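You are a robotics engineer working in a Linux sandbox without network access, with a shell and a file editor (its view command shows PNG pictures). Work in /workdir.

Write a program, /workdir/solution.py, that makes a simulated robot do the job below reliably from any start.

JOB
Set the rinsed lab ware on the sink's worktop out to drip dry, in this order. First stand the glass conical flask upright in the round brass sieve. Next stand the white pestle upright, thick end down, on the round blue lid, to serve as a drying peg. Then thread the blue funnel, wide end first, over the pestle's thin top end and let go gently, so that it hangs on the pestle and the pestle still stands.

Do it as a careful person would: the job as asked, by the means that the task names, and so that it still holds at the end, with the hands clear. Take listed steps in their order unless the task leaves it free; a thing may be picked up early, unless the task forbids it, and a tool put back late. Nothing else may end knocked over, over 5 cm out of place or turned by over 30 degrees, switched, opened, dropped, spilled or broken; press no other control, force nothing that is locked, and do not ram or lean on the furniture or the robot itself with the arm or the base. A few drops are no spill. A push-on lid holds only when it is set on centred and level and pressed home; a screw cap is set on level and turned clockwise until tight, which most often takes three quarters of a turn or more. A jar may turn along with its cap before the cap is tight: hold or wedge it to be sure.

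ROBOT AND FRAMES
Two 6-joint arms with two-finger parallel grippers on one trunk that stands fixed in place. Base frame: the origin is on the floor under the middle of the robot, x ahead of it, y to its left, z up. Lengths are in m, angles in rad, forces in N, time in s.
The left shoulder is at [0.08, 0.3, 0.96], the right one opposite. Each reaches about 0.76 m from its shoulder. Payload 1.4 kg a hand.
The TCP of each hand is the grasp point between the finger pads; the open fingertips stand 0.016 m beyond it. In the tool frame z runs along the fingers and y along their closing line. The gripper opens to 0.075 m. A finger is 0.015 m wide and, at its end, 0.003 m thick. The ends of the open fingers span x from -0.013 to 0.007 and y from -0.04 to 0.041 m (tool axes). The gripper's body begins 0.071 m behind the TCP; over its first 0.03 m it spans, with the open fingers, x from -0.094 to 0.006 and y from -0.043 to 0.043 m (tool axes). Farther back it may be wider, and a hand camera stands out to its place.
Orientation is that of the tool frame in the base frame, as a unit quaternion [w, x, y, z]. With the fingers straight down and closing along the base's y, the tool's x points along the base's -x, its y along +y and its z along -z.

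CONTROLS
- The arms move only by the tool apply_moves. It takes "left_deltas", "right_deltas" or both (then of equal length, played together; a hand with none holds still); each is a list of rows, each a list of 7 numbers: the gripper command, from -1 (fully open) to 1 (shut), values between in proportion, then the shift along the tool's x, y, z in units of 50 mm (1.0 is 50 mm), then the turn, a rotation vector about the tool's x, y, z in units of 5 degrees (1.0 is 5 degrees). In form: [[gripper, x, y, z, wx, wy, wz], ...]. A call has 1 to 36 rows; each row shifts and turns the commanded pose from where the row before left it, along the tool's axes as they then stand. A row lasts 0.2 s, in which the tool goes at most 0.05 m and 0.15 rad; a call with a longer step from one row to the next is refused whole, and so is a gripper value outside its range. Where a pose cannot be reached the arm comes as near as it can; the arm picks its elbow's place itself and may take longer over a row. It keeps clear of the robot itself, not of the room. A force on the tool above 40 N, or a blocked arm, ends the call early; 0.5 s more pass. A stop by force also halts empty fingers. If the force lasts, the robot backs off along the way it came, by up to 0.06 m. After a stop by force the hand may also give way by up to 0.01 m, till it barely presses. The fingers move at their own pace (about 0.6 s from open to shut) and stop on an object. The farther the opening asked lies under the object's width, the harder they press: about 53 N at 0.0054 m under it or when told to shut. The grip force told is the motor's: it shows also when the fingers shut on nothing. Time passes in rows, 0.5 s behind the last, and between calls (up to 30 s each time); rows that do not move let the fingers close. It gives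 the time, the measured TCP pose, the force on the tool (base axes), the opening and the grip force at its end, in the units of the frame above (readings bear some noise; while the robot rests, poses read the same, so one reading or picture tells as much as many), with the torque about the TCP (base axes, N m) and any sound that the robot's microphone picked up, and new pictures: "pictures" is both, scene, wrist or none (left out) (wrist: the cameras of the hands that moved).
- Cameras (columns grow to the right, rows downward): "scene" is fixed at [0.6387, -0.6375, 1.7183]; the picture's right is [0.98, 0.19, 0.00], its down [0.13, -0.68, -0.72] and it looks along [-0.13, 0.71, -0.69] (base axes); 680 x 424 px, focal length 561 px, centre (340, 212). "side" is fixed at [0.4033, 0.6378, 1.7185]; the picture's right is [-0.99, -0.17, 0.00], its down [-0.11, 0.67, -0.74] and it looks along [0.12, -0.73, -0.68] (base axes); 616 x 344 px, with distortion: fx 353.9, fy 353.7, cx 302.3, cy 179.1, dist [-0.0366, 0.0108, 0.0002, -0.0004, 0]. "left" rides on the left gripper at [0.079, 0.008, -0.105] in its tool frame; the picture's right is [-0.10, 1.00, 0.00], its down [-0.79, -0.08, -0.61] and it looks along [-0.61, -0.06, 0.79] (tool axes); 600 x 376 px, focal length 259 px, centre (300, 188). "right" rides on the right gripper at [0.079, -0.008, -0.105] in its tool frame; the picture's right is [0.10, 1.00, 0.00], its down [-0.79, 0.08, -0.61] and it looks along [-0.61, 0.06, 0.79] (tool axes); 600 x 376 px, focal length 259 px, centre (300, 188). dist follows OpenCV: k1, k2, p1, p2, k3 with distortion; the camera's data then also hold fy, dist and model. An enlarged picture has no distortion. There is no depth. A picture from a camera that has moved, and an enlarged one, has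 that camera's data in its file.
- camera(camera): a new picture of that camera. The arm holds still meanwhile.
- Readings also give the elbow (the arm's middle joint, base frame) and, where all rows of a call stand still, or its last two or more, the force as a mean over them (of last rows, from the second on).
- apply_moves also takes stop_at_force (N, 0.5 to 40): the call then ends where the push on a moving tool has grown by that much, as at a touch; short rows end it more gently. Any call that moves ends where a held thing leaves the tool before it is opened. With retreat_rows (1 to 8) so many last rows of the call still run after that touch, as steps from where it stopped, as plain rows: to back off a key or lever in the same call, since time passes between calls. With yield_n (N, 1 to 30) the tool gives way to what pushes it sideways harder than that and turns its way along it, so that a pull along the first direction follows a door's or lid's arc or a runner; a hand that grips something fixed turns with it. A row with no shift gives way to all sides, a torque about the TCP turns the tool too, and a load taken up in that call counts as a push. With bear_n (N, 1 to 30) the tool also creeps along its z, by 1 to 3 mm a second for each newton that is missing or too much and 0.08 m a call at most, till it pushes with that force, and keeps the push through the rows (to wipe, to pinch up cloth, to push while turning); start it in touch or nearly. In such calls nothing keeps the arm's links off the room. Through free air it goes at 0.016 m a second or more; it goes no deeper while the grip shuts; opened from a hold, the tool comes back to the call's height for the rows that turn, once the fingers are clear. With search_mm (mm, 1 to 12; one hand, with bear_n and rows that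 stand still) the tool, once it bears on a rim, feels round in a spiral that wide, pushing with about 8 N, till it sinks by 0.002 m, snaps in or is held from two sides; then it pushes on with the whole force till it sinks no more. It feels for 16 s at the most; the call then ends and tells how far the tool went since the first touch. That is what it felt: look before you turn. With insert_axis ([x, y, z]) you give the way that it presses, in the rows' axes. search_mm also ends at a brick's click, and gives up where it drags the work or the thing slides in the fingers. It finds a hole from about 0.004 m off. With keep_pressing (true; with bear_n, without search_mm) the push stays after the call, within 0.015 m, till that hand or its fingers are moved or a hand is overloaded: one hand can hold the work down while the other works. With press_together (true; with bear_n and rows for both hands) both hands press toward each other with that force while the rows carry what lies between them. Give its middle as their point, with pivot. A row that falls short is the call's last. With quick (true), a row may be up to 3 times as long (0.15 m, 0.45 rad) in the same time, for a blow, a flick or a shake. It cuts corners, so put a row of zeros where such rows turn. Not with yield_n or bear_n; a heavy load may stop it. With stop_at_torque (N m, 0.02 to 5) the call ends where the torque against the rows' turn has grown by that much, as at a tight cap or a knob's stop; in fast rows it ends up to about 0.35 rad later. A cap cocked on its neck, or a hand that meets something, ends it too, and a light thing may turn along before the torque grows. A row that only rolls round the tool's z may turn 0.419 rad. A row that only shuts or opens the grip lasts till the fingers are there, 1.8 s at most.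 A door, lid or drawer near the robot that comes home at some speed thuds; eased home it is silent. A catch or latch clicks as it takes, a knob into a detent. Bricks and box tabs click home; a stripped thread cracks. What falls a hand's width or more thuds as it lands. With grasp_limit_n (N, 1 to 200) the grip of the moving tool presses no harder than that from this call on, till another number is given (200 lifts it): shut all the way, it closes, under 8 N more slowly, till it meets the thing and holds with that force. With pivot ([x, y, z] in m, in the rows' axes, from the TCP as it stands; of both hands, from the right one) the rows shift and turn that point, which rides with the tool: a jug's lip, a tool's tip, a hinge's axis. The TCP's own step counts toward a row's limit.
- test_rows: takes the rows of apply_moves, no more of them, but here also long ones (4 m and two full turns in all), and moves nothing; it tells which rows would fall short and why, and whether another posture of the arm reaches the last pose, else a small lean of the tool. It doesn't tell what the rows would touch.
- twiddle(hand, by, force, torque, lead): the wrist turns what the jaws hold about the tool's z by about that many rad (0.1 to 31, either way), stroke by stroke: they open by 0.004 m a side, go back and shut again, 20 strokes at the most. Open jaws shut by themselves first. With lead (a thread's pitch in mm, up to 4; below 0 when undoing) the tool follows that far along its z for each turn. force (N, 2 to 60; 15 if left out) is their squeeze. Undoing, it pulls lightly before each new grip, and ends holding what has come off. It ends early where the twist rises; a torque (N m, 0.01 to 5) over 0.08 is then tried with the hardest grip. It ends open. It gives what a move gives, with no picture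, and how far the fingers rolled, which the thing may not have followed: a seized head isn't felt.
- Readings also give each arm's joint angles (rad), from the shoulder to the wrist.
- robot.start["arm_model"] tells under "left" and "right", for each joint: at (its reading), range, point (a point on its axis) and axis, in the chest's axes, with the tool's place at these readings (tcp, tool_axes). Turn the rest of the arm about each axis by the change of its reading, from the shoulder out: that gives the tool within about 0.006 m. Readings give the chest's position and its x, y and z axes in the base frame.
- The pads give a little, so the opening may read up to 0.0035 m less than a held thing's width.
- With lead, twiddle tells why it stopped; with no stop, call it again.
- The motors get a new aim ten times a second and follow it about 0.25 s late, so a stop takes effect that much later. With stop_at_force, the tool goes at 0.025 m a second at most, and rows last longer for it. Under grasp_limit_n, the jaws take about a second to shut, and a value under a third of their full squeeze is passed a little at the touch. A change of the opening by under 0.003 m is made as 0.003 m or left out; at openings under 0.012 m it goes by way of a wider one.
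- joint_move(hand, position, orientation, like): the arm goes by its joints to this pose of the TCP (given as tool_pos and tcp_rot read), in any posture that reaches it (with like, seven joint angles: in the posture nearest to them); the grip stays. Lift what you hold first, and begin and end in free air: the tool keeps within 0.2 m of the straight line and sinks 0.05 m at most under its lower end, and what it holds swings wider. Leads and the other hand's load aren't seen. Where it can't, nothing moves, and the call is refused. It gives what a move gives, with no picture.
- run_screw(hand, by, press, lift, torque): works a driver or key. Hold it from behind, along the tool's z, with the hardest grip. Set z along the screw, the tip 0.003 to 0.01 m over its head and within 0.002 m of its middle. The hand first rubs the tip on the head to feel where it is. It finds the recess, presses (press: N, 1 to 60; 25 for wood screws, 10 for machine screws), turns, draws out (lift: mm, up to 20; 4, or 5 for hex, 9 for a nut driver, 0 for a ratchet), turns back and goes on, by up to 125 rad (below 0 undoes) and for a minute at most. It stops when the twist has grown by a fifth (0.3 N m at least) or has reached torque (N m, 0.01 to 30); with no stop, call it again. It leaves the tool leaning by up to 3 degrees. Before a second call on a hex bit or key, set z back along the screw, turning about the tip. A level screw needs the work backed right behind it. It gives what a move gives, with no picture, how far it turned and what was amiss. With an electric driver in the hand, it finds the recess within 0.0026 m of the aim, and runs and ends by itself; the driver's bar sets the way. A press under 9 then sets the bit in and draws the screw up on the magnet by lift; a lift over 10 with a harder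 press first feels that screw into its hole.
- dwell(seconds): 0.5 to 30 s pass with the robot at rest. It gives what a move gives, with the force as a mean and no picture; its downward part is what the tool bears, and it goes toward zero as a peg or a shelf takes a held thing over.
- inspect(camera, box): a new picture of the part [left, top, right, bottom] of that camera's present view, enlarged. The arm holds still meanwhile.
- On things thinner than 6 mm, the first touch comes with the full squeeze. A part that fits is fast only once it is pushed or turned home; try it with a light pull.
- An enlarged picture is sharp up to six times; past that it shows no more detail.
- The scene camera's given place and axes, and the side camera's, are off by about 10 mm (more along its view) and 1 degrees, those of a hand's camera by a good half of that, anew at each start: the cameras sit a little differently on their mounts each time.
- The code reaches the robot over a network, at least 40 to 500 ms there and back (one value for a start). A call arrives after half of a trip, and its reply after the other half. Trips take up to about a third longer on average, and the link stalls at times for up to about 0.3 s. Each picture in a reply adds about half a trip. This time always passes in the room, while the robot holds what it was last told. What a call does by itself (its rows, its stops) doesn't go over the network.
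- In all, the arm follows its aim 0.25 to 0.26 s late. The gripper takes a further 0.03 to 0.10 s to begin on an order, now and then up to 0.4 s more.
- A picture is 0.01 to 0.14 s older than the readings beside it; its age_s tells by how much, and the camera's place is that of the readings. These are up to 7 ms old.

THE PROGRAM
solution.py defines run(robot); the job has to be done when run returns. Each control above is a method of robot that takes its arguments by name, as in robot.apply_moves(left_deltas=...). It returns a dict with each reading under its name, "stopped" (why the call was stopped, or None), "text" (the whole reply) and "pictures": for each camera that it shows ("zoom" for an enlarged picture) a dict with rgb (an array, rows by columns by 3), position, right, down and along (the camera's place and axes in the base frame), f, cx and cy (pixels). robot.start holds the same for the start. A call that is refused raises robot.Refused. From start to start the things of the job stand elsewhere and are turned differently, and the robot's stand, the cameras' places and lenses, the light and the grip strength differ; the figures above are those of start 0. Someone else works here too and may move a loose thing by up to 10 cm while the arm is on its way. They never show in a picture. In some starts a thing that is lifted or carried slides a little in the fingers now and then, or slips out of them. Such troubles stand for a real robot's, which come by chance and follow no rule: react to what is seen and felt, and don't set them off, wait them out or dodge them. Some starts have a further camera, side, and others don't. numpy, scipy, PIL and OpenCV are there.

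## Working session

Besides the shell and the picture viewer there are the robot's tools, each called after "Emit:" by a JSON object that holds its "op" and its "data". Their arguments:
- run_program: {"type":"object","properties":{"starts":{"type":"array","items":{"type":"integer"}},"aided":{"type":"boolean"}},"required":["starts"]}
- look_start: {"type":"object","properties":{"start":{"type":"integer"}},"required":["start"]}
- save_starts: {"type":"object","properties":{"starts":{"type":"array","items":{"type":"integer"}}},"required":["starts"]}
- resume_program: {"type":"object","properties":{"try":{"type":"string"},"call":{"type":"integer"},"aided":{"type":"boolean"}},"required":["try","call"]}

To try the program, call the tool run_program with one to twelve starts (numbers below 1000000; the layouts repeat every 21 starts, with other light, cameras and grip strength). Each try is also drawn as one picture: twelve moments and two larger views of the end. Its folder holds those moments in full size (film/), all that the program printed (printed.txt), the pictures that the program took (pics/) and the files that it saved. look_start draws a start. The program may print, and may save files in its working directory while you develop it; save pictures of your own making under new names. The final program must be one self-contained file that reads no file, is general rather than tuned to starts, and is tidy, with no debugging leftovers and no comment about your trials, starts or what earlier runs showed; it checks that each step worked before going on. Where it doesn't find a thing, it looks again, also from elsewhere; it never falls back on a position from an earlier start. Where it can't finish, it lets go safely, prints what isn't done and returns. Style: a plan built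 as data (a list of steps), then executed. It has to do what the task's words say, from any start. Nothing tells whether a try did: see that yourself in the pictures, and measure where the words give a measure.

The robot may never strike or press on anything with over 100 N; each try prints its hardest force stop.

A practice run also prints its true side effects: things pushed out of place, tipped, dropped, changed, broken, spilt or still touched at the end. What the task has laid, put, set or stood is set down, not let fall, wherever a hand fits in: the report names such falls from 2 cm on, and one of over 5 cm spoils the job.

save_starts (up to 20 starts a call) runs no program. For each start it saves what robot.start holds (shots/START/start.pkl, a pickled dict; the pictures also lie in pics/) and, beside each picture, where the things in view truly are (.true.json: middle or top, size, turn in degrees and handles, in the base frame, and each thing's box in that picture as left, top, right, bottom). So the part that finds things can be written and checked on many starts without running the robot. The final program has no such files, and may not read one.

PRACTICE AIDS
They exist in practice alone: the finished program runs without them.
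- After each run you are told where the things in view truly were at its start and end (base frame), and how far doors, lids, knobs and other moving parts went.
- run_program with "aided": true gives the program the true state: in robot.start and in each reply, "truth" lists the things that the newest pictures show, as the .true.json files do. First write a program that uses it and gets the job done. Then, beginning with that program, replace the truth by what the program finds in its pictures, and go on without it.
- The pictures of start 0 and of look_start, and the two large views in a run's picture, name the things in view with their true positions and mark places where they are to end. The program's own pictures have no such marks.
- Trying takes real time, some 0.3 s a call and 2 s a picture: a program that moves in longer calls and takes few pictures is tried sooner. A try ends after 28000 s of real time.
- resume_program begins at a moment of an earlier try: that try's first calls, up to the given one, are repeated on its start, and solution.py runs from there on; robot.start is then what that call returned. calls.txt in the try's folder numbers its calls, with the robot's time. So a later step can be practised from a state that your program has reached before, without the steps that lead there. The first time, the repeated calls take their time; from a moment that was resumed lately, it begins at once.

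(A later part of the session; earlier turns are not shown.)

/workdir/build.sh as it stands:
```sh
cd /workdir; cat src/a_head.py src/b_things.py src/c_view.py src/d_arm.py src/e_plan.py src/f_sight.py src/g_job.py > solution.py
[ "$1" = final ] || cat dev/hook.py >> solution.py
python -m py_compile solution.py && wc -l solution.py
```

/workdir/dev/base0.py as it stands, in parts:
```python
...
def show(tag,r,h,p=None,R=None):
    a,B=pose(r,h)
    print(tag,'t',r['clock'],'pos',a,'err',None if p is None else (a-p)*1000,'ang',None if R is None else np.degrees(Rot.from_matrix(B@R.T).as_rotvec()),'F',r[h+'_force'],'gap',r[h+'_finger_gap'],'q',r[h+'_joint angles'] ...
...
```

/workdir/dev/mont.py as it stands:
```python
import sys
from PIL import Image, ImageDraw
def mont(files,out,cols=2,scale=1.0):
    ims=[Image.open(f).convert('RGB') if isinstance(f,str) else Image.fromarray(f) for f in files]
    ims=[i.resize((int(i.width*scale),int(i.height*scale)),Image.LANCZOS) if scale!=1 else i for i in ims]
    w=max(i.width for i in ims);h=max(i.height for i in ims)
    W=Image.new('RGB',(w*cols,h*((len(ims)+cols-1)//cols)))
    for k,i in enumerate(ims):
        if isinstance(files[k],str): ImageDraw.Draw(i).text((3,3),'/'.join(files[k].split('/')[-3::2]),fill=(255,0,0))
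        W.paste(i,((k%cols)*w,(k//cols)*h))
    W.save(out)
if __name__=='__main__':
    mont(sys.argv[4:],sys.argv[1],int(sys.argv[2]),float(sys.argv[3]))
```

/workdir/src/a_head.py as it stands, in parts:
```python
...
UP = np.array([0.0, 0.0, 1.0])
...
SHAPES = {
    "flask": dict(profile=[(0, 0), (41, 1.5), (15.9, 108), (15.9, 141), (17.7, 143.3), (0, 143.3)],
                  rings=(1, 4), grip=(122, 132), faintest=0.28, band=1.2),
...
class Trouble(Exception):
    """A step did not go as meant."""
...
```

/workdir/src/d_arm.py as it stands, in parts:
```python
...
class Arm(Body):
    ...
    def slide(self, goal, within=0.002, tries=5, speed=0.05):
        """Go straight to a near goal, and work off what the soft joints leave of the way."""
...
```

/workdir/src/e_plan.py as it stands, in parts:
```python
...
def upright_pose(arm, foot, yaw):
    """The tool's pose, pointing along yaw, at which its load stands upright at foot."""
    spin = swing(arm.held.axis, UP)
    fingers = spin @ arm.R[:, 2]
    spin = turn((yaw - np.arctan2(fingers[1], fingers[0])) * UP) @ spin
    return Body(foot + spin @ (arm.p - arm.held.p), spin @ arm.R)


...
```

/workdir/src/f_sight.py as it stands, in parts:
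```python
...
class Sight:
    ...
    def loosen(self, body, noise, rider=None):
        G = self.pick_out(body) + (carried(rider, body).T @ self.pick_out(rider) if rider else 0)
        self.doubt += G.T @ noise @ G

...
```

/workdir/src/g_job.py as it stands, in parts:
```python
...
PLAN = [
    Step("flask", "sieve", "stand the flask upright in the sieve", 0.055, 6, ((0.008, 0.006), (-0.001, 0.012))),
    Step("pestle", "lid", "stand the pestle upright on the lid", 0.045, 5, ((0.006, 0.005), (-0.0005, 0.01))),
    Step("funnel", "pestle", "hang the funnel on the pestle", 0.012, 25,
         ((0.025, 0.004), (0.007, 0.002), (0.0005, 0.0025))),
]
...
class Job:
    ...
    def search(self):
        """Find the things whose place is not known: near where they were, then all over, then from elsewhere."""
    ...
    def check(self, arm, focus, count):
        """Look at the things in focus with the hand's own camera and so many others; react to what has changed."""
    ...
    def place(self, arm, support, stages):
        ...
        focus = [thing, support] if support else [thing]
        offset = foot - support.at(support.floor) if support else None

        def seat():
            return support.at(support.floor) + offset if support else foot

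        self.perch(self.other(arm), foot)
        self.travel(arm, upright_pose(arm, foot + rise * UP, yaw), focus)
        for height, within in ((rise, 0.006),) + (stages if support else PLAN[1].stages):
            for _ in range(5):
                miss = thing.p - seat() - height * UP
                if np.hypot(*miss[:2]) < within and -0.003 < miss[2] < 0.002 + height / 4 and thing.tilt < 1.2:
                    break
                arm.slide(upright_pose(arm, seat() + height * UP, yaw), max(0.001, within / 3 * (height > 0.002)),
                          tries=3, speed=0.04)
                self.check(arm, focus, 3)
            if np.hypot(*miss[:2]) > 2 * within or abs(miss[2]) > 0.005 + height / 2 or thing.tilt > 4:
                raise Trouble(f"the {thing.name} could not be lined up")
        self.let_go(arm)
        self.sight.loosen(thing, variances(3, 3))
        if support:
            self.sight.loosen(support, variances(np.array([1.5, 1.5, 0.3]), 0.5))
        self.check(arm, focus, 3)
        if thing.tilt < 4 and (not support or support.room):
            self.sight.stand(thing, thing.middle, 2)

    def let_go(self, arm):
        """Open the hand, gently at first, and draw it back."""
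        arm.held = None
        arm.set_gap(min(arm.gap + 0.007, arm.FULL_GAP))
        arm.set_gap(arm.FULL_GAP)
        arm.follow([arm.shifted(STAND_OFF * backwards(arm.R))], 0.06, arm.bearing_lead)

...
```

```bash
cd /workdir; cut -c1-210 runs/009_start0/out.txt | sed -E 's/ +/ /g; s/\[ /[/g; s/ \]/]/g'
```

```text
 6 FIND ['sieve', 'funnel', 'lid', 'flask', 'pestle'] 0.65
 14 sc:si30 si:si28 ri:si26 le:si35 arm[-1. 3. -3.][-0.5 1.6 -1.9]
 14 confirm sieve True [560. 210. 910.] true [552. 200. 935.]
 18 sc:fu21 si:fu29 ri:fu34 le:fu34 funnel err[0.2 -2.1 0.8] sd[3.9 1.6 1.] tilt0.0/0 arm[-2. 9. -3.][0.3 1.9 -0.3]
 18 confirm funnel True [664. -94. 910.] true [656. -100.1 972.]
 22 sc:si7,li32 si:si7,fu7,li32 ri:si5,li33 le:li34 lid err[-0.3 -0.9 0.] sd[2.5 0.8 0.5] tilt0.0/0 arm[-2. 8. -2.][0.2 2. -0.4]
 22 confirm lid True [504. 10. 910.] true [500. 6. 916.]
 26 sc:si5,fu5,fl46 si:fu13,fl48 ri:fu14,fl38 le:fu17,fl22 flask err[1.2 -0.3 0.7] sd[0.9 2. 0.7] tilt0.1/0 arm[-2. 8. -3.][0.2 2. -0.4]
 26 confirm flask True [740. 42. 910.] true [734. 37. 982.]
 30 sc:fu13,pe34 si:fu18,pe35 ri:fu20,pe28 le:fu21,pe34 pestle err[0.7 -1.4 0.1] sd[1.9 2. 0.8] tilt0.1/0 arm[-2. 8. -3.][0.2 2. -0.4]
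 30 confirm pestle True [716. -198. 910.] true [714. -201. 970.]
 30 PICK flask left r0.725 pitch8 [122. -2.] yaw20
 34 sc:si31,fu22,li34,fl46,pe33 le:si12,fu33,li10,fl21,pe24 arm[1. 7. -6.][0.7 2.1 0.3]
 37 sc:si15,fu20,li34,fl45,pe32 le:fu18,fl15,pe27 arm[5. 6. -6.][0.8 2.6 0.8]
 40 sc:si14,fu22,li34,fl43,pe33 le:fu10,fl7,pe13 arm[6. 4. -8.][0.9 2.5 1.1]
 45 sc:fu5,fl46 si:fl43 ri:si6,fu16,li5,fl13 le:fl12 flask err[0.7 -0.5 1.1] sd[0.7 1.9 0.7] tilt0.1/0 arm[6. 4. -9.][0.9 2.5 1.1]
 46 slide miss [-0.8 1.5 -3. 0.3 0.6 0.] lead [2.8 2.9 -3.7 0.5 0.1 0.6]
 48 slide miss [-0.1 -0.6 -0.7 -0.1 -0.1 0.] lead [2.4 1.1 -6.5 0.8 0.7 -0.2]
 50 sc:fu5,fl39 le:fl16 flask err[0.8 -0.4 1.1] sd[0.9 2. 0.7] tilt0.1/0 arm[6. 5. -9.][0.9 2.6 1.]
 51 slide miss [-0.2 0.3 -0.5 0.1 -0.1 -0.] lead [2.2 1.4 -7. 0.9 0.6 -0.2]
 53 sc:fu5,fl32 le:fl14 flask err[0.7 -0.3 1.1] sd[1.1 2.1 0.7] tilt0.1/0 arm[6. 4. -10.][0.9 2.7 1.]
 57 slide miss [-0.9 0.3 4.6 -0.4 -1. -0.1] lead [-2.3 -0.1 29.5 -1.6 -3.5 -0.]
 60 sc:fl37 si:fu3,fl29 le:fl13 flask err[0.4 0.4 1.] sd[1.2 2.1 1.] tilt1.5/1 arm[7. 7. -10.][0.9 2.7 1.]
 60 PLACE flask sieve gap35.9 [7.5 122.7 -1.1]
 64 ri:si31,fu34,li35,fl27,pe24 le:fl16 arm[8. 5. -12.][0.9 2.8 0.9]
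 67 sc:si17,fu20,li35,fl23,pe34 le:fl17 arm[5. 7. -9.][1. 3.1 0.5]
 70 sc:si28,fu18,li35,fl29,pe31 le:fl16 arm[6. 5. -9.][1. 3.3 0.5]
 75 sc:si26,li7,fl41 si:si23,fl18 ri:si28,li7,fl29 le:fu5,fl17 flask err[0.3 -0. 1.8] sd[0.4 0.7 0.5] tilt2.3/2 at[-21.6 2.2 55.3] arm[6. 5. -7.][1. 2.6 -0.2]
 77 slide miss [0.7 0.1 -1.3 -0.2 0.1 -0.1] lead [1.1 0.8 14.2 -0.6 -2.8 0.1]
 81 sc:si26,li5,fl42 si:si23,fl23 ri:si28,li7,fl31 le:fl17 flask err[0.1 0. 2.] sd[0.4 0.6 0.5] tilt0.3/1 at[-15. 3.4 57.5] arm[6. 5. -7.][1. 2.6 -0.2]
 83 slide miss [-0.1 -0.8 1.2 -0.1 0. -0.1] lead [1.9 -0.3 8.6 -0.6 -2. -0.1]
 87 sc:si26,li6,fl37 si:si21,fl17 ri:si28,li7,fl18 le:fu12,fl14 flask err[-0.1 0.4 1.7] sd[0.4 0.6 0.5] tilt0.3/1 at[-14.7 3.3 7.2] arm[5. 5. -7.][1.1 2.3 -0.2]
 91 slide miss [-0.8 0.1 -3.2 0.3 0.7 0.1] lead [-1.3 0. -4.1 0.4 0.9 0.2]
 95 sc:si24,li5,fl34 si:si21,fl17 ri:si29,li7,fl17 le:fu11,fl14 flask err[0.1 0.2 1.7] sd[0.4 0.6 0.5] tilt0.8/1 at[-11.9 2.8 2.2] arm[6. 5. -7.][1. 2.3 -0.2]
 99 slide miss [-0.9 0.4 -2.3 0.1 0.5 -0.2] lead [-5.5 1.4 -14.4 1.3 3. -0.]
103 sc:si24,li5,fl35 si:si21,fl15 ri:si29,li7,fl17 le:fu11,fl14 flask err[-0. -0.6 1.2] sd[0.4 0.6 0.5] tilt0.6/1 at[-12.3 3.2 1.7] arm[6. 6. -7.][0.9 2.2 -0.3]
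107 slide miss [-0. -0.1 -2.7 0.4 1.5 0.1] lead [-7.1 0.7 -25.5 1.2 4.2 0.2]
111 sc:si24,li4,fl34 si:si21,fl18 ri:si27,li7,fl18 le:fu11,fl19 flask err[0.1 0.3 1.4] sd[0.4 0.6 0.5] tilt1.5/2 at[-12. 2.9 1.9] arm[6. 7. -6.][0.8 2.1 -0.3]
115 slide miss [-0.6 -0.3 -2.4 0.3 2. -0.1] lead [-4.8 -1.2 -27. 0.9 4.8 -0.2]
119 sc:si24,li4,fl33 si:si21,fl17 ri:si29,li7,fl16 le:fu10,fl19 flask err[-0.4 0.2 1.] sd[0.5 0.6 0.5] tilt1.9/1 at[-11.1 2.7 1.6] arm[5. 8. -6.][0.6 2.1 -0.4]
123 slide miss [-0.6 -0.3 -2.6 0.4 1.9 -0.2] lead [-4.8 -1.7 -27.2 1.1 4.6 -0.4]
127 sc:si24,li5,fl32 si:si21,fl16 ri:si29,li7,fl15 le:fu10,fl19 flask err[-0.4 -0.1 1.1] sd[0.5 0.6 0.5] tilt1.8/1 at[-11.2 2.4 1.6] arm[5. 8. -6.][0.6 2.1 -0.4]
127 LET GO
134 sc:si24,li6,fl38 si:si16,li4,fl34 ri:si29,li7,fl27 le:si7,fu16,fl17,pe9 flask err[-0.3 0.1 1.5] sd[0.4 0.5 0.4] tilt0.2/0 at[-12.5 3.1 1.] arm[2. 7. -7.][0.6 2.3 -0.2]
134 PICK pestle right r0.665 pitch20 [98. -2.] yaw0
138 sc:si28,fu18,li35,fl25,pe33 ri:si28,fu35,li19,fl22,pe32 arm[3. 4. -5.][3.2 2.8 -0.2]
141 si:si31,fu29,li33,fl41,pe29 ri:si11,fu22,li7,fl9,pe25 arm[3. 4. -7.][2.7 2.9 -0.]
144 si:si31,fu30,li33,fl38,pe31 ri:fu17,pe20 arm[4. 6. -8.][2.5 2.8 0.1]
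149 sc:fu3,pe21 si:fu18,pe35 le:fu21,pe20 ri:fu6,pe19 pestle err[0.1 -1.9 0.5] sd[1.6 1.6 0.8] tilt0.1/0 arm[3. 6. -9.][2.5 2.8 0.2]
150 slide miss [0.6 -0.2 -2. 0.1 0.1 -0.1] lead [3.8 -2. -0.8 0.3 -0.4 -0.5]
152 slide miss [-0.7 0.1 0.2 -0.1 -0. 0.2] lead [0.3 -1. -3.1 -0.2 0.6 -0.2]
154 sc:pe10 ri:fu3,pe26 pestle err[0.1 -2. 0.5] sd[1.6 1.7 0.8] tilt0.1/0 arm[4. 6. -9.][2.7 2.7 0.3]
156 slide miss [-0.2 0.7 -1.3 -0.1 0.1 -0.] lead [0.4 1. -7.4 -0.2 0.6 0.1]
158 le:fu20,pe23 ri:pe32 pestle err[0.1 -2. 0.5] sd[1.8 1.8 0.8] tilt0.1/0 arm[4. 7. -10.][2.8 2.6 0.3]
162 slide miss [-0.8 0.2 2.5 0.1 -1. -0.] lead [0.8 0.4 27.4 0.5 -3.8 -0.]
165 sc:pe17 le:fu16,pe20 ri:pe19 pestle err[0. -2.4 -0.9] sd[1.8 1.8 1.] tilt1.7/1 arm[4. 6. -13.][2.8 2.6 -0.]
165 PLACE pestle lid gap17.0 [19.3 99.4 -2.7]
168 si:si31,fu30,li33,fl42,pe26 ri:fu14,pe23 arm[5. 4. -12.][3.2 2.7 0.2]
171 si:si31,fu30,li33,fl41,pe12 ri:si9,fu11,fl10,pe26 arm[4. 3. -11.][3. 2.9 0.2]
174 si:si31,fu31,li31,fl41,pe16 ri:si12,fu16,fl23,pe20 arm[6. 1. -10.][2.7 2.9 -0.4]
179 sc:si7,fu2,li30,pe26 si:si7,fu14,li30,pe22 le:si9,fu13,li31,pe8 ri:si12,fu9,fl17,pe27 pestle err[-0.1 -1.7 0.] sd[0.3 0.4 0.4] tilt2.9/2 at[-2.6 -7.2 22.1] arm[7. 1. -11.][2.9 3. -0.3]
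182 slide miss [0.3 -0.6 -1. -0.1 -0.3 -0.] lead [-0.3 1.9 18.4 1.8 -2.4 0.2]
186 sc:si7,fu1,li31,pe19 si:si6,fu12,li30,pe24 le:si8,fu15,li31,pe13 ri:si5,fu11,fl21,pe28 pestle err[0.7 -1.4 0.5] sd[0.3 0.4 0.3] tilt0.6/2 at[-0.5 2.2 25.5] arm[7. 2. -11.][2.9 2.9 -0.3]
189 slide miss [-0. -0.5 1.2 0.1 0.1 -0.1] lead [3. 1.7 5.4 0.9 -1.4 -0.]
193 sc:si7,li25,pe28 si:si6,fu8,li30,pe30 le:si8,fu15,li32,pe17 ri:si12,fu10,li7,fl18,pe26 pestle err[0.4 -1. 0.2] sd[0.3 0.4 0.3] tilt0.1/1 at[-0.7 1.1 5.2] arm[6. 3. -11.][2.7 2.9 -0.3]
197 slide miss [-0.7 -0.5 -1.4 -0.3 0.4 0.1] lead [0.5 0.7 -0.6 -0.2 -0.3 0.1]
201 sc:si6,li25,pe30 si:si6,fu8,li29,pe31 le:si7,fu13,li32,pe21 ri:si12,fu8,li10,fl20,pe27 pestle err[-0. -0.1 -0.4] sd[0.2 0.3 0.3] tilt0.8/1 at[0.5 1.5 0.6] arm[6. 4. -10.][2.8 2.8 -0.3]
201 LET GO
208 sc:si7,li24,pe38 si:si6,fu8,li30,pe35 le:si7,fu16,li32,pe43 ri:si7,li7,fl19,pe29 pestle err[0.4 0.1 -1.] sd[0.2 0.4 0.3] tilt0.8/0 at[0.6 1.2 -0.] arm[6. 4. -11.][2.8 2.8 -0.2]
208 PICK funnel right r0.633 pitch20 [100. -2.] yaw0
211 si:si31,fu31,li31,fl38,pe41 ri:si8,fu20,li11,fl20,pe33 arm[4. 4. -10.][2.9 2.8 -0.1]
214 si:si31,fu31,li31,fl42,pe44 ri:si6,fu16,fl5,pe26 arm[3. 5. -9.][3. 2.6 0.]
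219 sc:fu17 si:fu30,li5,pe24 le:fu32,pe23 ri:fu17 funnel err[0.2 -0.6 1.1] sd[1.3 1.8 0.6] tilt0.0/0 arm[4. 6. -9.][2.9 2.6 0.1]
220 slide miss [-0. 0.1 -0.7 0. -0.2 0.3] lead [2.7 -0.3 -3.7 -0.2 0.2 0.2]
221 slide miss [-0.8 0.9 0.8 -0.1 0. 0.2] lead [1.9 0.6 -2.9 -0.3 0.2 0.4]
223 si:fu24,li5,pe24 ri:fu19 funnel err[0.2 -0.3 1.1] sd[1.3 1.8 0.7] tilt0.0/0 arm[4. 6. -9.][2.9 2.6 0.2]
226 slide miss [-0.9 0.6 -1.3 0.1 0.1 -0.1] lead [-0.3 0.1 -9.1 -0.1 0.8 0.1]
228 si:fu14,li5,pe23 ri:fu18 funnel err[0.1 -0.2 1.1] sd[1.3 1.8 0.7] tilt0.0/0 arm[4. 6. -9.][2.9 2.6 0.1]
230 slide miss [-0.2 0.1 5.2 0.5 -1.6 -0.] lead [-0.2 0.1 17.2 0.5 -1.6 -0.]
233 si:fu16,li5,pe15 le:fu25,pe24 ri:fu14 funnel err[-0.5 -0.4 1.2] sd[1.4 1.7 0.8] tilt1.7/2 arm[4. 7. -10.][2.9 2.7 0.1]
233 PLACE funnel pestle gap15.6 [20. 101.4 -3.2]
236 si:si32,fu13,li30,fl40,pe41 ri:fu12 arm[6. 4. -10.][2.8 2.8 0.4]
239 si:si30,fu13,li31,fl40,pe42 ri:fu13,fl10 arm[6. 4. -8.][2.4 2.5 0.5]
244 sc:si14,fu14,li17,fl25,pe30 si:fu21,li16,pe29 le:si9,fu19,li21,fl9,pe43 ri:fu11,fl8 funnel err[-0.1 -0.5 1.4] sd[0.3 0.4 0.4] tilt1.5/2 at[0.8 -4.4 89.4] arm[6. 3. -11.][2.7 2.7 0.1]
245 slide miss [-0.9 -0.3 -0.6 0.3 -0. 0.] lead [-3.2 1. 8.1 0.6 -1.3 0.4]
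249 sc:si15,fu19,li16,fl22,pe31 si:fu21,li14,pe26 le:si9,fu19,li21,fl10,pe43 ri:fu11,fl7 funnel err[-0.1 -1. 1.4] sd[0.3 0.4 0.4] tilt0.4/1 at[1. -0.4 89.4] arm[6. 3. -10.][2.8 2.8 0.]
250 slide miss [1. 0.2 -0.1 0.1 0.3 0.2] lead [-2.2 1.2 8.1 0.7 -1. 0.6]
254 sc:si3,fu16,li11,fl14,pe6 si:fu17,li11 le:si8,fu20,li17,pe20 ri:si6,fu11,fl14 funnel err[-0.4 -0. 0.5] sd[0.4 0.4 0.4] tilt0.5/0 at[-0.7 -0.3 24.5] arm[6. 3. -11.][2.8 2.8 -0.2]
258 slide miss [-0.5 -0. -0.5 -0.1 0. -0.1] lead [2.3 1.5 1.1 0. -0. -0.1]
262 sc:si5,fu15,li11,fl11 si:fu18,li10 le:si7,fu21,li13,pe13 ri:si5,fu11,fl15 funnel err[-0.1 -0.2 0.3] sd[0.5 0.5 0.4] tilt0.2/0 at[-0.9 2.1 8.3] arm[5. 5. -10.][2.7 2.7 -0.2]
265 slide miss [-0.5 0. -0.6 0.1 0. 0.1] lead [2. 0.2 -1.9 -0.3 -0. 0.1]
269 sc:fu15,li12,fl11 si:fu18,li11 le:si7,fu19,li13,pe13 ri:si7,fu11,fl15 funnel err[-0.9 -0.2 1.] sd[0.6 0.5 0.4] tilt0.1/0 at[0.4 -0.1 8.] arm[5. 5. -10.][2.6 2.7 -0.2]
273 slide miss [-0.7 -0.4 -2. -0.3 0.6 0.] lead [0. -0.7 -10.7 -1. 1.5 0.2]
277 sc:fu14,li12,fl10 si:fu17,li12 le:si7,fu20,li12,pe9 ri:si7,fu12,fl16 funnel err[0.3 0.5 0.4] sd[0.6 0.5 0.4] tilt0.6/1 at[2.1 0.9 2.4] arm[6. 5. -10.][2.6 2.8 -0.2]
277 LET GO
284 sc:si8,fu17,li14,fl9 si:fu26,li12 le:si7,fu27,li12,pe13 ri:si7,fu14,fl22 funnel err[2. -1.7 0.5] sd[1.1 0.8 0.5] tilt1.6/2 at[3.8 -0.9 2.5] arm[6. 5. -10.][2.5 2.8 -0.3]
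290 sc:si20,fu20,li22,fl36 si:si32,fu25,li20,fl38 ri:si15,fu23,li25,fl22,pe13 le:si32,fu25,li24,fl30,pe14 arm[-2. 7. -3.][0.5 1.6 -0.2]
290 END sim 224 real 639 cpu 42 pics 179
```

View /workdir/runs/009_start0/film.png

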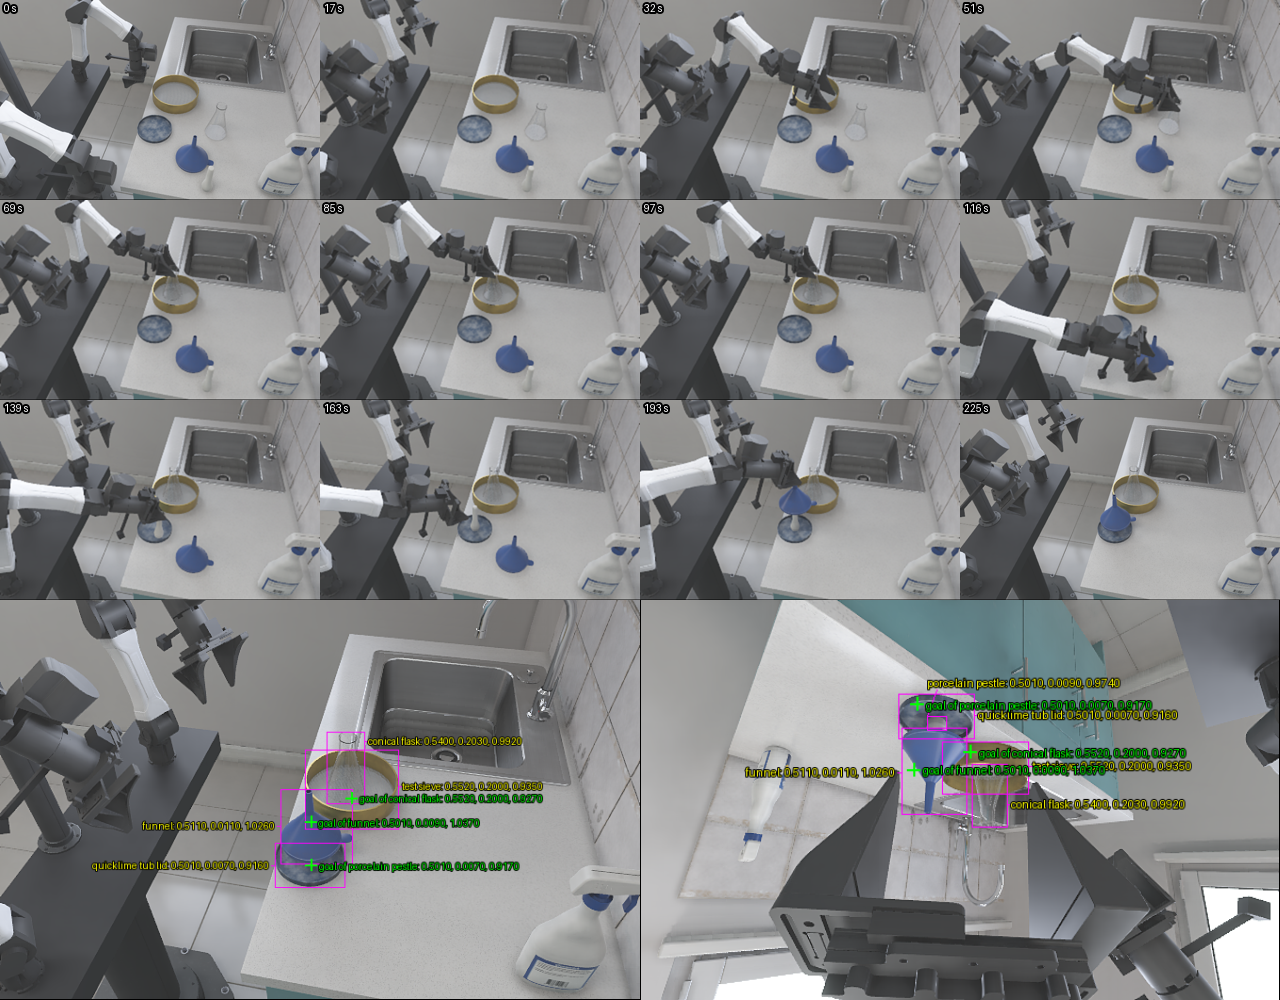

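```bash
cd /workdir; python - <<'E'
s=open('src/a_head.py').read()
s=s.replace("[(0, 0), (41, 1.5), (15.9, 108), (15.9, 141), (17.7, 143.3), (0, 143.3)]","[(0, 0), (41, 3), (15.9, 109), (15.9, 142), (17.7, 144.3), (0, 144.3)]")
open('src/a_head.py','w').write(s)
s=open('src/g_job.py').read()
a=s.index("        for height, within in ((rise, 0.006),)"); b=s.index("        self.let_go(arm)\n        self.sight.loosen(thing")
s=s[:a]+'''        for height, within in ((rise, 0.007),) + (stages if support else PLAN[1].stages):
            for attempt in range(5):
                miss = thing.p - seat() - height * UP
                allowed = np.array([within, 0.0025 + height / 4, 1.3]) * (1 + attempt / 4)
                if np.all(np.array([np.hypot(*miss[:2]), abs(miss[2]), thing.tilt]) < allowed):
                    break
                arm.slide(upright_pose(arm, seat() + height * UP, yaw), 0.0012 + height / 40, 3 if height else 2, 0.04)
                self.check(arm, focus, 3 if height < 0.01 else 2)
            else:
                raise Trouble(f"the {thing.name} could not be lined up")
'''+s[b:]
s=s.replace("((0.008, 0.006), (-0.001, 0.012))","((0.008, 0.008), (0, 0.012))").replace("((0.006, 0.005), (-0.0005, 0.01))","((0.006, 0.006), (0, 0.01))").replace("((0.025, 0.004), (0.007, 0.002), (0.0005, 0.0025))","((0.025, 0.005), (0.007, 0.0025), (0, 0.0025))")
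open('src/g_job.py','w').write(s)
E
cat > dev/sum.py <<'E'
import sys,re,glob
def tidy(l): return re.sub(r' \]',']',re.sub(r'\[ ','[',re.sub(r' +',' ',l.strip())))
for pat in sys.argv[1:]:
  for d in sorted(glob.glob('/workdir/runs/'+pat)):
    L=[tidy(l) for l in open(d+'/out.txt')]; print('==',d.split('/')[-1]); o=[]
    for i,l in enumerate(L):
        if 'LET GO' in l:
            m=re.search(r'err(\S+ \S+ \S+) .*(tilt\S+)( at\[.*?\])?',L[i-1]); o.append('GO '+(' '.join(x or '' for x in m.groups()) if m else '?'))
        elif 'confirm' in l:
            if 'False' in l: o.append(l)
        elif 'FIND' in l:
            if int(l.split()[0])>8: o.append(l)
        elif 'PICK' in l: o.append('\n'+l.replace('PICK ',''))
        elif re.search('TRUE MOVE|TROUBLE|STOP|END|Error',l): o.append(l)
        elif 'PLACE' in l and ' None' in l: o.append(l)
    print(' | '.join(o))
E
cat > dev/show.sh <<'E'
# show.sh run from to
awk -v a=$2 -v b=$3 '$1>=a && $1<=b' /workdir/runs/$1/out.txt | sed -E 's/ +/ /g; s/\[ /[/g; s/ \]/]/g' | cut -c1-200
E
cat > dev/ov.py <<'E'
import sys,glob
from mont import mont
r=sys.argv[1]; fs=[f'/workdir/runs/{r}/o{int(n):03d}.jpg' for n in sys.argv[2:]]
mont([f for f in fs if glob.glob(f)],'/tmp/a.png',2 if len(fs)<5 else 3,1.0 if len(fs)<5 else .75)
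E
sh build.sh
```

```text
1213 solution.py
```

Emit:
{"op": "run_program", "data": {"starts": [1,4,5,10,12,19], "aided": true}}

```text
start 1: the program ran to its end; ended at 343 s after 342 calls; force stops 0; side effects: none; picture: runs/010_start1/film.png
truly, at the start (base frame, m): conical flask middle [0.773, 0.002, 0.982], turned -46.0 degrees; test sieve middle [0.628, 0.234, 0.937], turned -96.0 degrees; porcelain pestle middle [0.636, -0.119, 0.97], turned 56.0 degrees; quicklime tub lid middle [0.515, 0.021, 0.916], turned 174.0 degrees; funnel middle [0.508, -0.172, 0.972], turned -73.0 degrees
truly, at the end (base frame, m): conical flask middle [0.628, 0.231, 0.994], turned -24.0 degrees; test sieve middle [0.628, 0.234, 0.937], turned -96.0 degrees; porcelain pestle middle [0.516, 0.021, 0.974], turned 65.0 degrees; quicklime tub lid middle [0.515, 0.021, 0.916], turned 174.0 degrees; funnel middle [0.522, 0.013, 1.026], turned -55.0 degrees
truly, parts that move: lime remover bottle trigger turns from 0 (shut) to 20 (open) degrees: -0 at the start, -0 to -0 on the way, -0 at the end; tap spout turns from 0 (shut) to 60 (open) degrees: 0 at the start, 0 to 0 on the way, 0 at the end
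the left arm stopped: stopped in row 5 (left hand): the held thing left the tool; the commanded pose is now the measured one
the left arm stopped: stopped in row 6 (left hand): the held thing left the tool; the commanded pose is now the measured one

start 4: the program ran to its end; ended at 378 s after 303 calls; force stops 0; side effects: none; picture: runs/010_start4/film.png
truly, at the start (base frame, m): conical flask middle [0.752, -0.21, 0.982], turned 36.0 degrees; test sieve middle [0.734, 0.115, 0.935], turned 135.0 degrees; porcelain pestle middle [0.673, -0.175, 0.97], turned -132.0 degrees; quicklime tub lid middle [0.607, -0.013, 0.916], turned 135.0 degrees; funnel middle [0.526, -0.2, 0.972], turned -163.0 degrees; lime remover bottle middle [0.748, -0.409, 1.045], turned 135.0 degrees
truly, at the end (base frame, m): conical flask middle [0.72, 0.118, 0.992], turned 64.0 degrees; test sieve middle [0.734, 0.115, 0.935], turned 135.0 degrees; porcelain pestle middle [0.6, -0.011, 0.974], turned -135.0 degrees; quicklime tub lid middle [0.601, -0.01, 0.916], turned 136.0 degrees; funnel middle [0.592, -0.016, 1.025], turned -147.0 degrees
truly, parts that move: lime remover bottle trigger turns from 0 (shut) to 20 (open) degrees: -0 at the start, -0 to -0 on the way, -0 at the end

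start 5: the program ran to its end; ended at 25 s after 35 calls; force stops 0; side effects: none; picture: runs/010_start5/film.png
truly, at the start (base frame, m): conical flask middle [0.807, 0.125, 0.982], turned -48.0 degrees; test sieve middle [0.618, 0.28, 0.937], turned 2.0 degrees; porcelain pestle middle [0.792, -0.116, 0.97], turned 104.0 degrees; quicklime tub lid middle [0.628, 0.081, 0.916], turned 178.0 degrees; funnel middle [0.604, -0.086, 0.972], turned -171.0 degrees
truly, at the end (base frame, m): conical flask middle [0.807, 0.125, 0.982], turned -48.0 degrees; test sieve middle [0.618, 0.28, 0.937], turned 2.0 degrees; porcelain pestle middle [0.792, -0.116, 0.97], turned 104.0 degrees; quicklime tub lid middle [0.628, 0.081, 0.916], turned 178.0 degrees; funnel middle [0.604, -0.086, 0.972], turned -171.0 degrees
no arm can take the flask to the sieve
no arm can take the flask to the sieve
no arm can take the flask to the sieve
no arm can take the flask to the sieve
no arm can take the flask to the sieve
Not done: stand the flask upright in the sieve
Not done: stand the pestle upright on the lid
Not done: hang the funnel on the pestle

start 10: the program ran to its end; ended at 193 s after 242 calls; force stops 0; side effects: none; picture: runs/010_start10/film.png
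truly, at the start (base frame, m): conical flask middle [0.831, 0.216, 0.982], turned 99.0 degrees; test sieve middle [0.721, 0.396, 0.937], turned 135.0 degrees; porcelain pestle middle [0.747, 0.096, 0.97], turned 139.0 degrees; quicklime tub lid middle [0.561, 0.25, 0.916], turned -128.0 degrees; funnel middle [0.512, 0.034, 0.972], turned 123.0 degrees; lime remover bottle middle [0.736, -0.128, 1.045], turned 135.0 degrees; cupboard door middle [0.493, 0.3, 0.515], turned to 0.0 degrees (shut 0.0, open 94.0)
truly, at the end (base frame, m): conical flask middle [0.691, 0.39, 0.994], turned 114.0 degrees; test sieve middle [0.721, 0.396, 0.937], turned 135.0 degrees; porcelain pestle middle [0.561, 0.25, 0.974], turned 151.0 degrees; quicklime tub lid middle [0.561, 0.25, 0.916], turned -128.0 degrees; funnel middle [0.553, 0.255, 1.025], turned 148.0 degrees
truly, parts that move: cupboard door turns from 0 (shut) to 94 (open) degrees: 0 at the start, 0 to 0 on the way, 0 at the end; lime remover bottle trigger turns from 0 (shut) to 20 (open) degrees: -0 at the start, -0 to -0 on the way, -0 at the end; tap lever turns from 0 (shut) to 40 (open) degrees: -0 at the start, -0 to -0 on the way, -0 at the end; tap spout turns from 0 (shut) to 60 (open) degrees: 0 at the start, 0 to 0 on the way, 0 at the end

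start 12: the program ran to its end; ended at 31 s after 34 calls; force stops 0; side effects: none; picture: runs/010_start12/film.png
truly, at the start (base frame, m): conical flask middle [0.828, -0.218, 0.982], turned 117.0 degrees; test sieve middle [0.76, 0.094, 0.935], turned 89.0 degrees; porcelain pestle middle [0.599, -0.257, 0.97], turned -158.0 degrees; quicklime tub lid middle [0.541, -0.05, 0.916], turned -33.0 degrees; funnel middle [0.467, -0.197, 0.972], turned 135.0 degrees
truly, at the end (base frame, m): conical flask middle [0.828, -0.218, 0.982], turned 117.0 degrees; test sieve middle [0.76, 0.094, 0.935], turned 89.0 degrees; porcelain pestle middle [0.599, -0.257, 0.97], turned -158.0 degrees; quicklime tub lid middle [0.541, -0.05, 0.916], turned -33.0 degrees; funnel middle [0.467, -0.197, 0.972], turned 135.0 degrees
no arm can take the flask to the sieve
no arm can take the flask to the sieve
no arm can take the flask to the sieve
no arm can take the flask to the sieve
no arm can take the flask to the sieve
Not done: stand the flask upright in the sieve
Not done: stand the pestle upright on the lid
Not done: hang the funnel on the pestle

start 19: the program ran to its end; ended at 93 s after 83 calls; force stops 0; side effects: none; picture: runs/010_start19/film.png
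truly, at the start (base frame, m): conical flask middle [0.784, 0.025, 0.982], turned 75.0 degrees; test sieve middle [0.57, 0.193, 0.937], turned -97.0 degrees; porcelain pestle middle [0.777, -0.129, 0.97], turned -123.0 degrees; quicklime tub lid middle [0.573, -0.03, 0.916], turned -180.0 degrees; funnel middle [0.661, -0.227, 0.972], turned -172.0 degrees
truly, at the end (base frame, m): conical flask middle [0.784, 0.025, 0.982], turned 75.0 degrees; test sieve middle [0.568, 0.196, 0.937], turned -98.0 degrees; porcelain pestle middle [0.777, -0.129, 0.97], turned -123.0 degrees; quicklime tub lid middle [0.573, -0.03, 0.916], turned -180.0 degrees; funnel middle [0.661, -0.227, 0.972], turned -172.0 degrees
truly, parts that move: lime remover bottle trigger turns from 0 (shut) to 20 (open) degrees: -0 at the start, -0 to -0 on the way, -0 at the end
the fingers did not get round the flask
no arm can take the flask to the sieve
no arm can take the flask to the sieve
no arm can take the flask to the sieve
no arm can take the flask to the sieve
Not done: stand the flask upright in the sieve
Not done: stand the pestle upright on the lid
Not done: hang the funnel on the pestle
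```

```bash
cd /workdir; python dev/sum.py '010*'
```

```text
== 010_start1

30 flask left r0.772 pitch-4 [132. 9.] yaw0 | 76 STOP stopped in row 5 (left hand): the held thing left the tool; the commanded pose is now the measured one None | 76 TROUBLE the left arm stopped: stopped in row 5 (left hand): the held thing left the tool; the commanded pose is now the measured one | GO ? | 79 FIND ['flask'] 0.13 | 
87 flask left r0.739 pitch8 [122. -2.] yaw0 | 116 STOP stopped in row 6 (left hand): the held thing left the tool; the commanded pose is now the measured one None | 116 TROUBLE the left arm stopped: stopped in row 6 (left hand): the held thing left the tool; the commanded pose is now the measured one | GO ? | 119 FIND ['flask'] 0.13 | 
127 flask left r0.706 pitch14 [122. -2.] yaw10 | 145 TRUE MOVE flask [0. -7. 1.] tilt 1 to [726. 56. 983.] hands [49, 555] | GO [-0.6 0.2 -0.] tilt0.4/1  at[-0.2 -0.7 0.5] | 
191 pestle left r0.710 pitch20 [98. -2.] yaw0 | GO [0.1 1. -2.5] tilt0.2/1  at[1.2 0.2 0.5] | 
272 funnel right r0.469 pitch20 [100. -2.] yaw0 | GO [0.4 -0.5 0.8] tilt0.5/0  at[0.1 0.9 2.8] | 342 END sim 341 real 695 cpu 43 pics 196
== 010_start10

30 flask left r0.776 pitch-8 [132. 9.] yaw0 | GO [-0.4 0.7 -0.8] tilt0.3/0  at[-30. -4.4 -0.3] | 
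100 pestle left r0.718 pitch14 [98. -2.] yaw0 | GO [-1.3 -0.4 -2.6] tilt0.1/2  at[0.6 0.6 0.4] | 
162 funnel left r0.536 pitch20 [100. -2.] yaw0 | GO [1.2 0.6 1.3] tilt0.6/1  at[2.3 0.3 3.3] | 242 END sim 192 real 530 cpu 36 pics 155
== 010_start12
30 TROUBLE no arm can take the flask to the sieve | 30 TROUBLE no arm can take the flask to the sieve | 30 TROUBLE no arm can take the flask to the sieve | 30 TROUBLE no arm can take the flask to the sieve | 30 TROUBLE no arm can take the flask to the sieve | 34 END sim 12 real 108 cpu 11 pics 30
== 010_start19

30 flask left r0.776 pitch-12 [132. 9.] yaw10 | 74 TROUBLE the fingers did not get round the flask | GO ? | 77 TROUBLE no arm can take the flask to the sieve | 77 TROUBLE no arm can take the flask to the sieve | 77 TROUBLE no arm can take the flask to the sieve | 77 TROUBLE no arm can take the flask to the sieve | 83 END sim 91 real 229 cpu 15 pics 48
== 010_start4

30 flask right r0.699 pitch14 [132. -2.] yaw0 | GO [1.5 -0.7 -1.6] tilt1.0/1  | 84 TRUE MOVE flask [-1. -3. -4.] tilt 0 to [722. -48. 982.] hands [541, 56] | 
90 flask left r0.750 pitch4 [122. 4.] yaw0 | 116 TRUE MOVE lid [-6. 3. 0.] tilt 0 to [601. -10. 916.] hands [165, 452] | GO [-0.5 0.3 -0.7] tilt0.3/1  at[-14.2 4.2 -0.2] | 
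159 pestle right r0.627 pitch26 [98. -2.] yaw20 | GO [-0. -0. -1.9] tilt0.3/1  at[0. 0.3 -0.9] | 
227 funnel right r0.487 pitch20 [100. -2.] yaw0 | GO [0.3 -0. 0.1] tilt0.6/1  at[1.4 -0.5 2.1] | 303 END sim 374 real 759 cpu 48 pics 189
== 010_start5
30 TROUBLE no arm can take the flask to the sieve | 30 TROUBLE no arm can take the flask to the sieve | 30 TROUBLE no arm can take the flask to the sieve | 30 TROUBLE no arm can take the flask to the sieve | 30 TROUBLE no arm can take the flask to the sieve | 35 END sim 24 real 104 cpu 11 pics 30
```

```bash
cd /workdir; sh dev/show.sh 010_start19 26 77; echo; sh dev/show.sh 010_start5 26 30;  sh dev/show.sh 010_start12 26 30; echo; sh dev/show.sh 010_start1 50 90 | cut -c1-170; python - <<'E'
import pickle,glob,numpy as np
from scipy.spatial.transform import Rotation as Ro
np.set_printoptions(precision=1,suppress=True,linewidth=200)
for d in sorted(glob.glob('/workdir/runs/009*')+glob.glob('/workdir/runs/010*')):
    R=pickle.load(open(d+'/log.pkl','rb'))['rows']
    for h,y in(('left',.3),('right',-.3)):
        o=[]
        for lo,hi in((0,.3),(.4,.55),(.55,.68),(.68,.9)):
            X=[]
            for n,a,rp,rR,p,Rr,held,lead,T in R:
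                v=rp-[.06,y,0]; r=np.hypot(*v[:2]); b=np.arctan2(v[1],v[0])
                if a==h and lo<r<hi and len(T)==5:
                    g=T['lid'][0]-T['lid'][1]; s=Ro.from_rotvec([0,0,-b]).apply(p-g-rp)*1000; w=Ro.from_rotvec([0,0,-b]).apply(Ro.from_matrix(Rr@rR.T).as_rotvec())*57.3
                    X.append(np.r_[s,w[1]])
            o.append(str(np.median(X,0)) if X else '-')
        if o!=['-']*4: print(d[-7:],h[0],*o,'gauge',g*1000)
E
```

```text
 26 sc:fl43 si:fl43 ri:fl31 le:fl25 flask err[-0.2 1.5 0.3] sd[1. 1.9 0.7] tilt0.0/0 arm[-7. -7. 9.][0.2 -3.3 -0.5]
 26 confirm flask True [784. 26. 910.] true [784. 25. 982.]
 30 sc:pe14 si:fu23,fl21,pe17 ri:fu13,fl13,pe5 le:fu23,fl15,pe23 pestle err[0.7 0.9 0.2] sd[1.4 2. 0.7] tilt0.1/0 arm[-7. -7. 9.][0.2 -3.3 -0.5]
 30 confirm pestle True [780. -126. 910.] true [777. -129. 970.]
 30 PICK flask left r0.776 pitch-12 [132. 9.] yaw10
 34 ri:si26,fu31,li36,fl13,pe14 le:fl0,pe2 arm[-7. -7. 10.][0.2 -3.3 -0.5]
 37 ri:si27,fu31,li36,fl14,pe10 le: arm[-7. -7. 10.][0.2 -3.3 -0.5]
 40 ri:si23,fu30,li36,fl15,pe10 le: arm[-7. -7. 10.][0.3 -3.3 -0.5]
 45 sc:fl36 si:fl37,pe5 ri:fl21 le:fl10,pe10 flask err[-0.3 1.1 0.4] sd[1.1 1.9 0.6] tilt0.0/0 arm[-14. 2. 13.][0.7 -2.5 -0.3]
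 46 slide miss [-0.1 -2.3 -1.4 -0.1 -0.1 0.1] lead [2.4 -1. -2.2 -0.4 -0.7 0.3]
 48 slide miss [-1.4 0.2 0.4 0.1 0.2 -0.2] lead [0.8 2.9 -5.5 0.1 0.7 0.2]
 50 sc:fl27 le:fl11,pe8 flask err[-0.2 1.1 0.4] sd[1.3 2. 0.7] tilt0.0/0 arm[-14. 2. 12.][0.6 -2.5 -0.2]
 56 slide miss [10. -4.3 -5.6 0.1 0.1 0.] lead [1.7 2.6 -7.6 0.3 0.5 0.2]
 58 sc:fl28 le:fl4,pe7 flask err[-0.1 1. 0.4] sd[1.4 2. 0.7] tilt0.0/0 arm[-16. 3. 14.][1.1 -2.2 -0.3]
 64 slide miss [12.4 -4.8 0.2 -0.3 -0.2 -0.3] lead [0.9 -0.5 -13.8 0.8 2. 0.]
 66 sc:fl27 le:fl0,pe8 flask err[-0.1 1. 0.4] sd[1.5 2.1 0.7] tilt0.0/0 arm[-15. 4. 14.][0.9 -2.3 -0.2]
 72 slide miss [11.4 -3.5 1.7 -0.3 -0.7 0.2] lead [0.3 -1. -13.8 0.2 1.8 0.1]
 74 sc:fl27 le:fl2,pe8 flask err[-0.1 1.1 0.4] sd[1.6 2.2 0.7] tilt0.0/0 arm[-15. 4. 14.][0.9 -2.3 -0.2]
 74 TROUBLE the fingers did not get round the flask
 74 LET GO
 77 TROUBLE no arm can take the flask to the sieve
 77 TROUBLE no arm can take the flask to the sieve
 77 TROUBLE no arm can take the flask to the sieve
 77 TROUBLE no arm can take the flask to the sieve

 26 sc:li13,fl39 si:si5,li11,fl49 ri:si7,fu7,li9,fl31 le:li8,fl29 flask err[0.8 -0.1 0.3] sd[0.5 1.4 0.5] tilt0.0/0 arm[-5. 0. -4.][0.5 0.8 -0.7]
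 26 confirm flask True [808. 122. 910.] true [807. 125. 982.]
 30 sc:fu9,pe35 si:pe25 ri:fu14,pe11 le:fu18,pe42 pestle err[1. -0.9 0.2] sd[1.6 1.5 0.6] tilt0.0/0 arm[-5. -0. -3.][0.5 1. -0.7]
 30 confirm pestle True [792. -118. 910.] true [792. -116. 970.]
 30 TROUBLE no arm can take the flask to the sieve
 30 TROUBLE no arm can take the flask to the sieve
 30 TROUBLE no arm can take the flask to the sieve
 30 TROUBLE no arm can take the flask to the sieve
 30 TROUBLE no arm can take the flask to the sieve
 26 sc:fl41 si:fl45 ri:fl3 le:fl30 flask err[1. -1.8 0.4] sd[1.7 2.4 0.9] tilt0.0/0 arm[-0. 4. -5.][0.6 2.4 -1.5]
 26 confirm flask True [832. -222. 910.] true [828. -218. 982.]
 30 sc:fu20,pe30 si:fu14,li9,pe33 ri:fu11,fl8,pe26 le:fu6,fl9,pe23 pestle err[-0.8 -0.1 0.2] sd[1.7 0.7 0.6] tilt0.0/0 arm[-0. 5. -5.][0.7 2.4 -1.5]
 30 confirm pestle True [600. -258. 910.] true [599. -257. 970.]
 30 TROUBLE no arm can take the flask to the sieve
 30 TROUBLE no arm can take the flask to the sieve
 30 TROUBLE no arm can take the flask to the sieve
 30 TROUBLE no arm can take the flask to the sieve
 30 TROUBLE no arm can take the flask to the sieve

 50 si:fl41 le:fl14 flask err[0.4 -0.6 0.5] sd[1. 2.1 0.8] tilt0.1/0 arm[3. 2. -4.][1.7 0.4 5.6]
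 56 slide miss [0.3 -0.5 -8. 0.3 0.8 0.] lead [-1.6 -1.2 5.7 -0.1 -0.1 -0.3]
 58 si:fl36 le:fl13 flask err[0.4 -0.9 0.5] sd[1.1 2.2 0.8] tilt0.1/0 arm[3. 4. -4.][2. 0.4 5.6]
 63 slide miss [-0.3 -0. -0.7 0.1 0.1 -0.] lead [0.8 -2.5 -9.7 0.2 0.3 0.1]
 65 si:fl35 le:fl13 flask err[0.3 -1.1 0.5] sd[1.2 2.3 0.8] tilt0.1/0 arm[4. 5. -5.][2.1 0.4 5.5]
 71 slide miss [-0.7 -0.4 7.9 -0.5 -1.1 0.] lead [-2.4 -1.2 32.8 -1.7 -3.7 0.1]
 74 si:fl45 ri:fl12,pe14 le:fl11 flask err[0.2 -1.1 0.1] sd[1.5 2.4 1.3] tilt2.3/2 arm[5. 5. -5.][2.1 0.3 5.3]
 74 PLACE flask sieve gap36.8 [-1.7 134.6 6.9]
 76 STOP stopped in row 5 (left hand): the held thing left the tool; the commanded pose is now the measured one None
 76 TROUBLE the left arm stopped: stopped in row 5 (left hand): the held thing left the tool; the commanded pose is now the measured one
 76 LET GO
 79 FIND ['flask'] 0.13
 87 sc:fl20 si:fl48 ri:si6,li6,fl26,pe12 le:fl5 flask err[-0.1 0.3 0.7] sd[1.4 2.2 0.8] tilt0.0/0 arm[5. 3. -4.][2.4 0.2 5.3]
 87 confirm flask True [748.6 34.7 910.] true [748. 28. 982.]
 87 PICK flask left r0.739 pitch8 [122. -2.] yaw0
_start0 l [-5.5  0.7 -2.5  1.8] [ 2.6  1.5 -6.2  2.3] [ 3.1  0.6 -8.3  2.7] [ 3.4  1.5 -9.7  2.8] gauge [ 2.   5.  -0.5]
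_start0 r - [ 2.3 -2.1 -9.7  2.8] [ 2.   1.6 -8.8  2.7] - gauge [ 3.   4.  -0.5]
_start1 l [-3.6  0.5  0.3  0.1] [-0.8  1.8 -5.6  0. ] [  4.7   0.6 -12.2   1.2] [ 2.8  2.6 -4.5  0.4] gauge [ 2.1  4.  -0.6]
_start1 r - [ 1.5 -3.3 -7.1  1.9] [ 3.  -3.3 -8.3  1.9] - gauge [ 2.9  5.  -0.4]
start10 l [-5.6  2.4 -1.7  1.1] [-0.6  0.4 -6.3  1.2] [  1.1   0.1 -10.6   2.9] [  1.1  -0.  -10.9   2.4] gauge [-2.8 -8.8 -0.3]
start12 l [-6.9  3.1 -5.   2.4] - - - gauge [ 4.  -1.5 -0.5]
start19 l [ -4.1 -10.8   9.7  -3.3] [ -4.3 -11.5   9.8  -3.4] [ -4.9 -11.4   9.8  -3.4] [-17.   -4.8  13.5  -2.4] gauge [ 2.8  1.1 -0.2]
_start4 l [-5.9 -4.8  3.6 -0.7] [-4.3 -5.5  3.8 -0.3] [-5.7 -2.1  2.6  0.3] [-4.1 -2.1  0.6  0.4] gauge [ 1.6 -0.5 -0.3]
_start4 r - [-2.3 -1.8 -5.5  1.8] [-1.9 -2.8 -8.3  1.8] [  0.5  -5.6 -10.2   1.6] gauge [ 0.9 -2.  -0.2]
_start5 l [-6.3 -1.3 -3.3  0.8] - - - gauge [ 0.5 -2.7 -0.4]
```

```bash
cd /workdir/dev; python ov.py 010_start19 34 40 45 50 58 57
```

```text
(no output)
```

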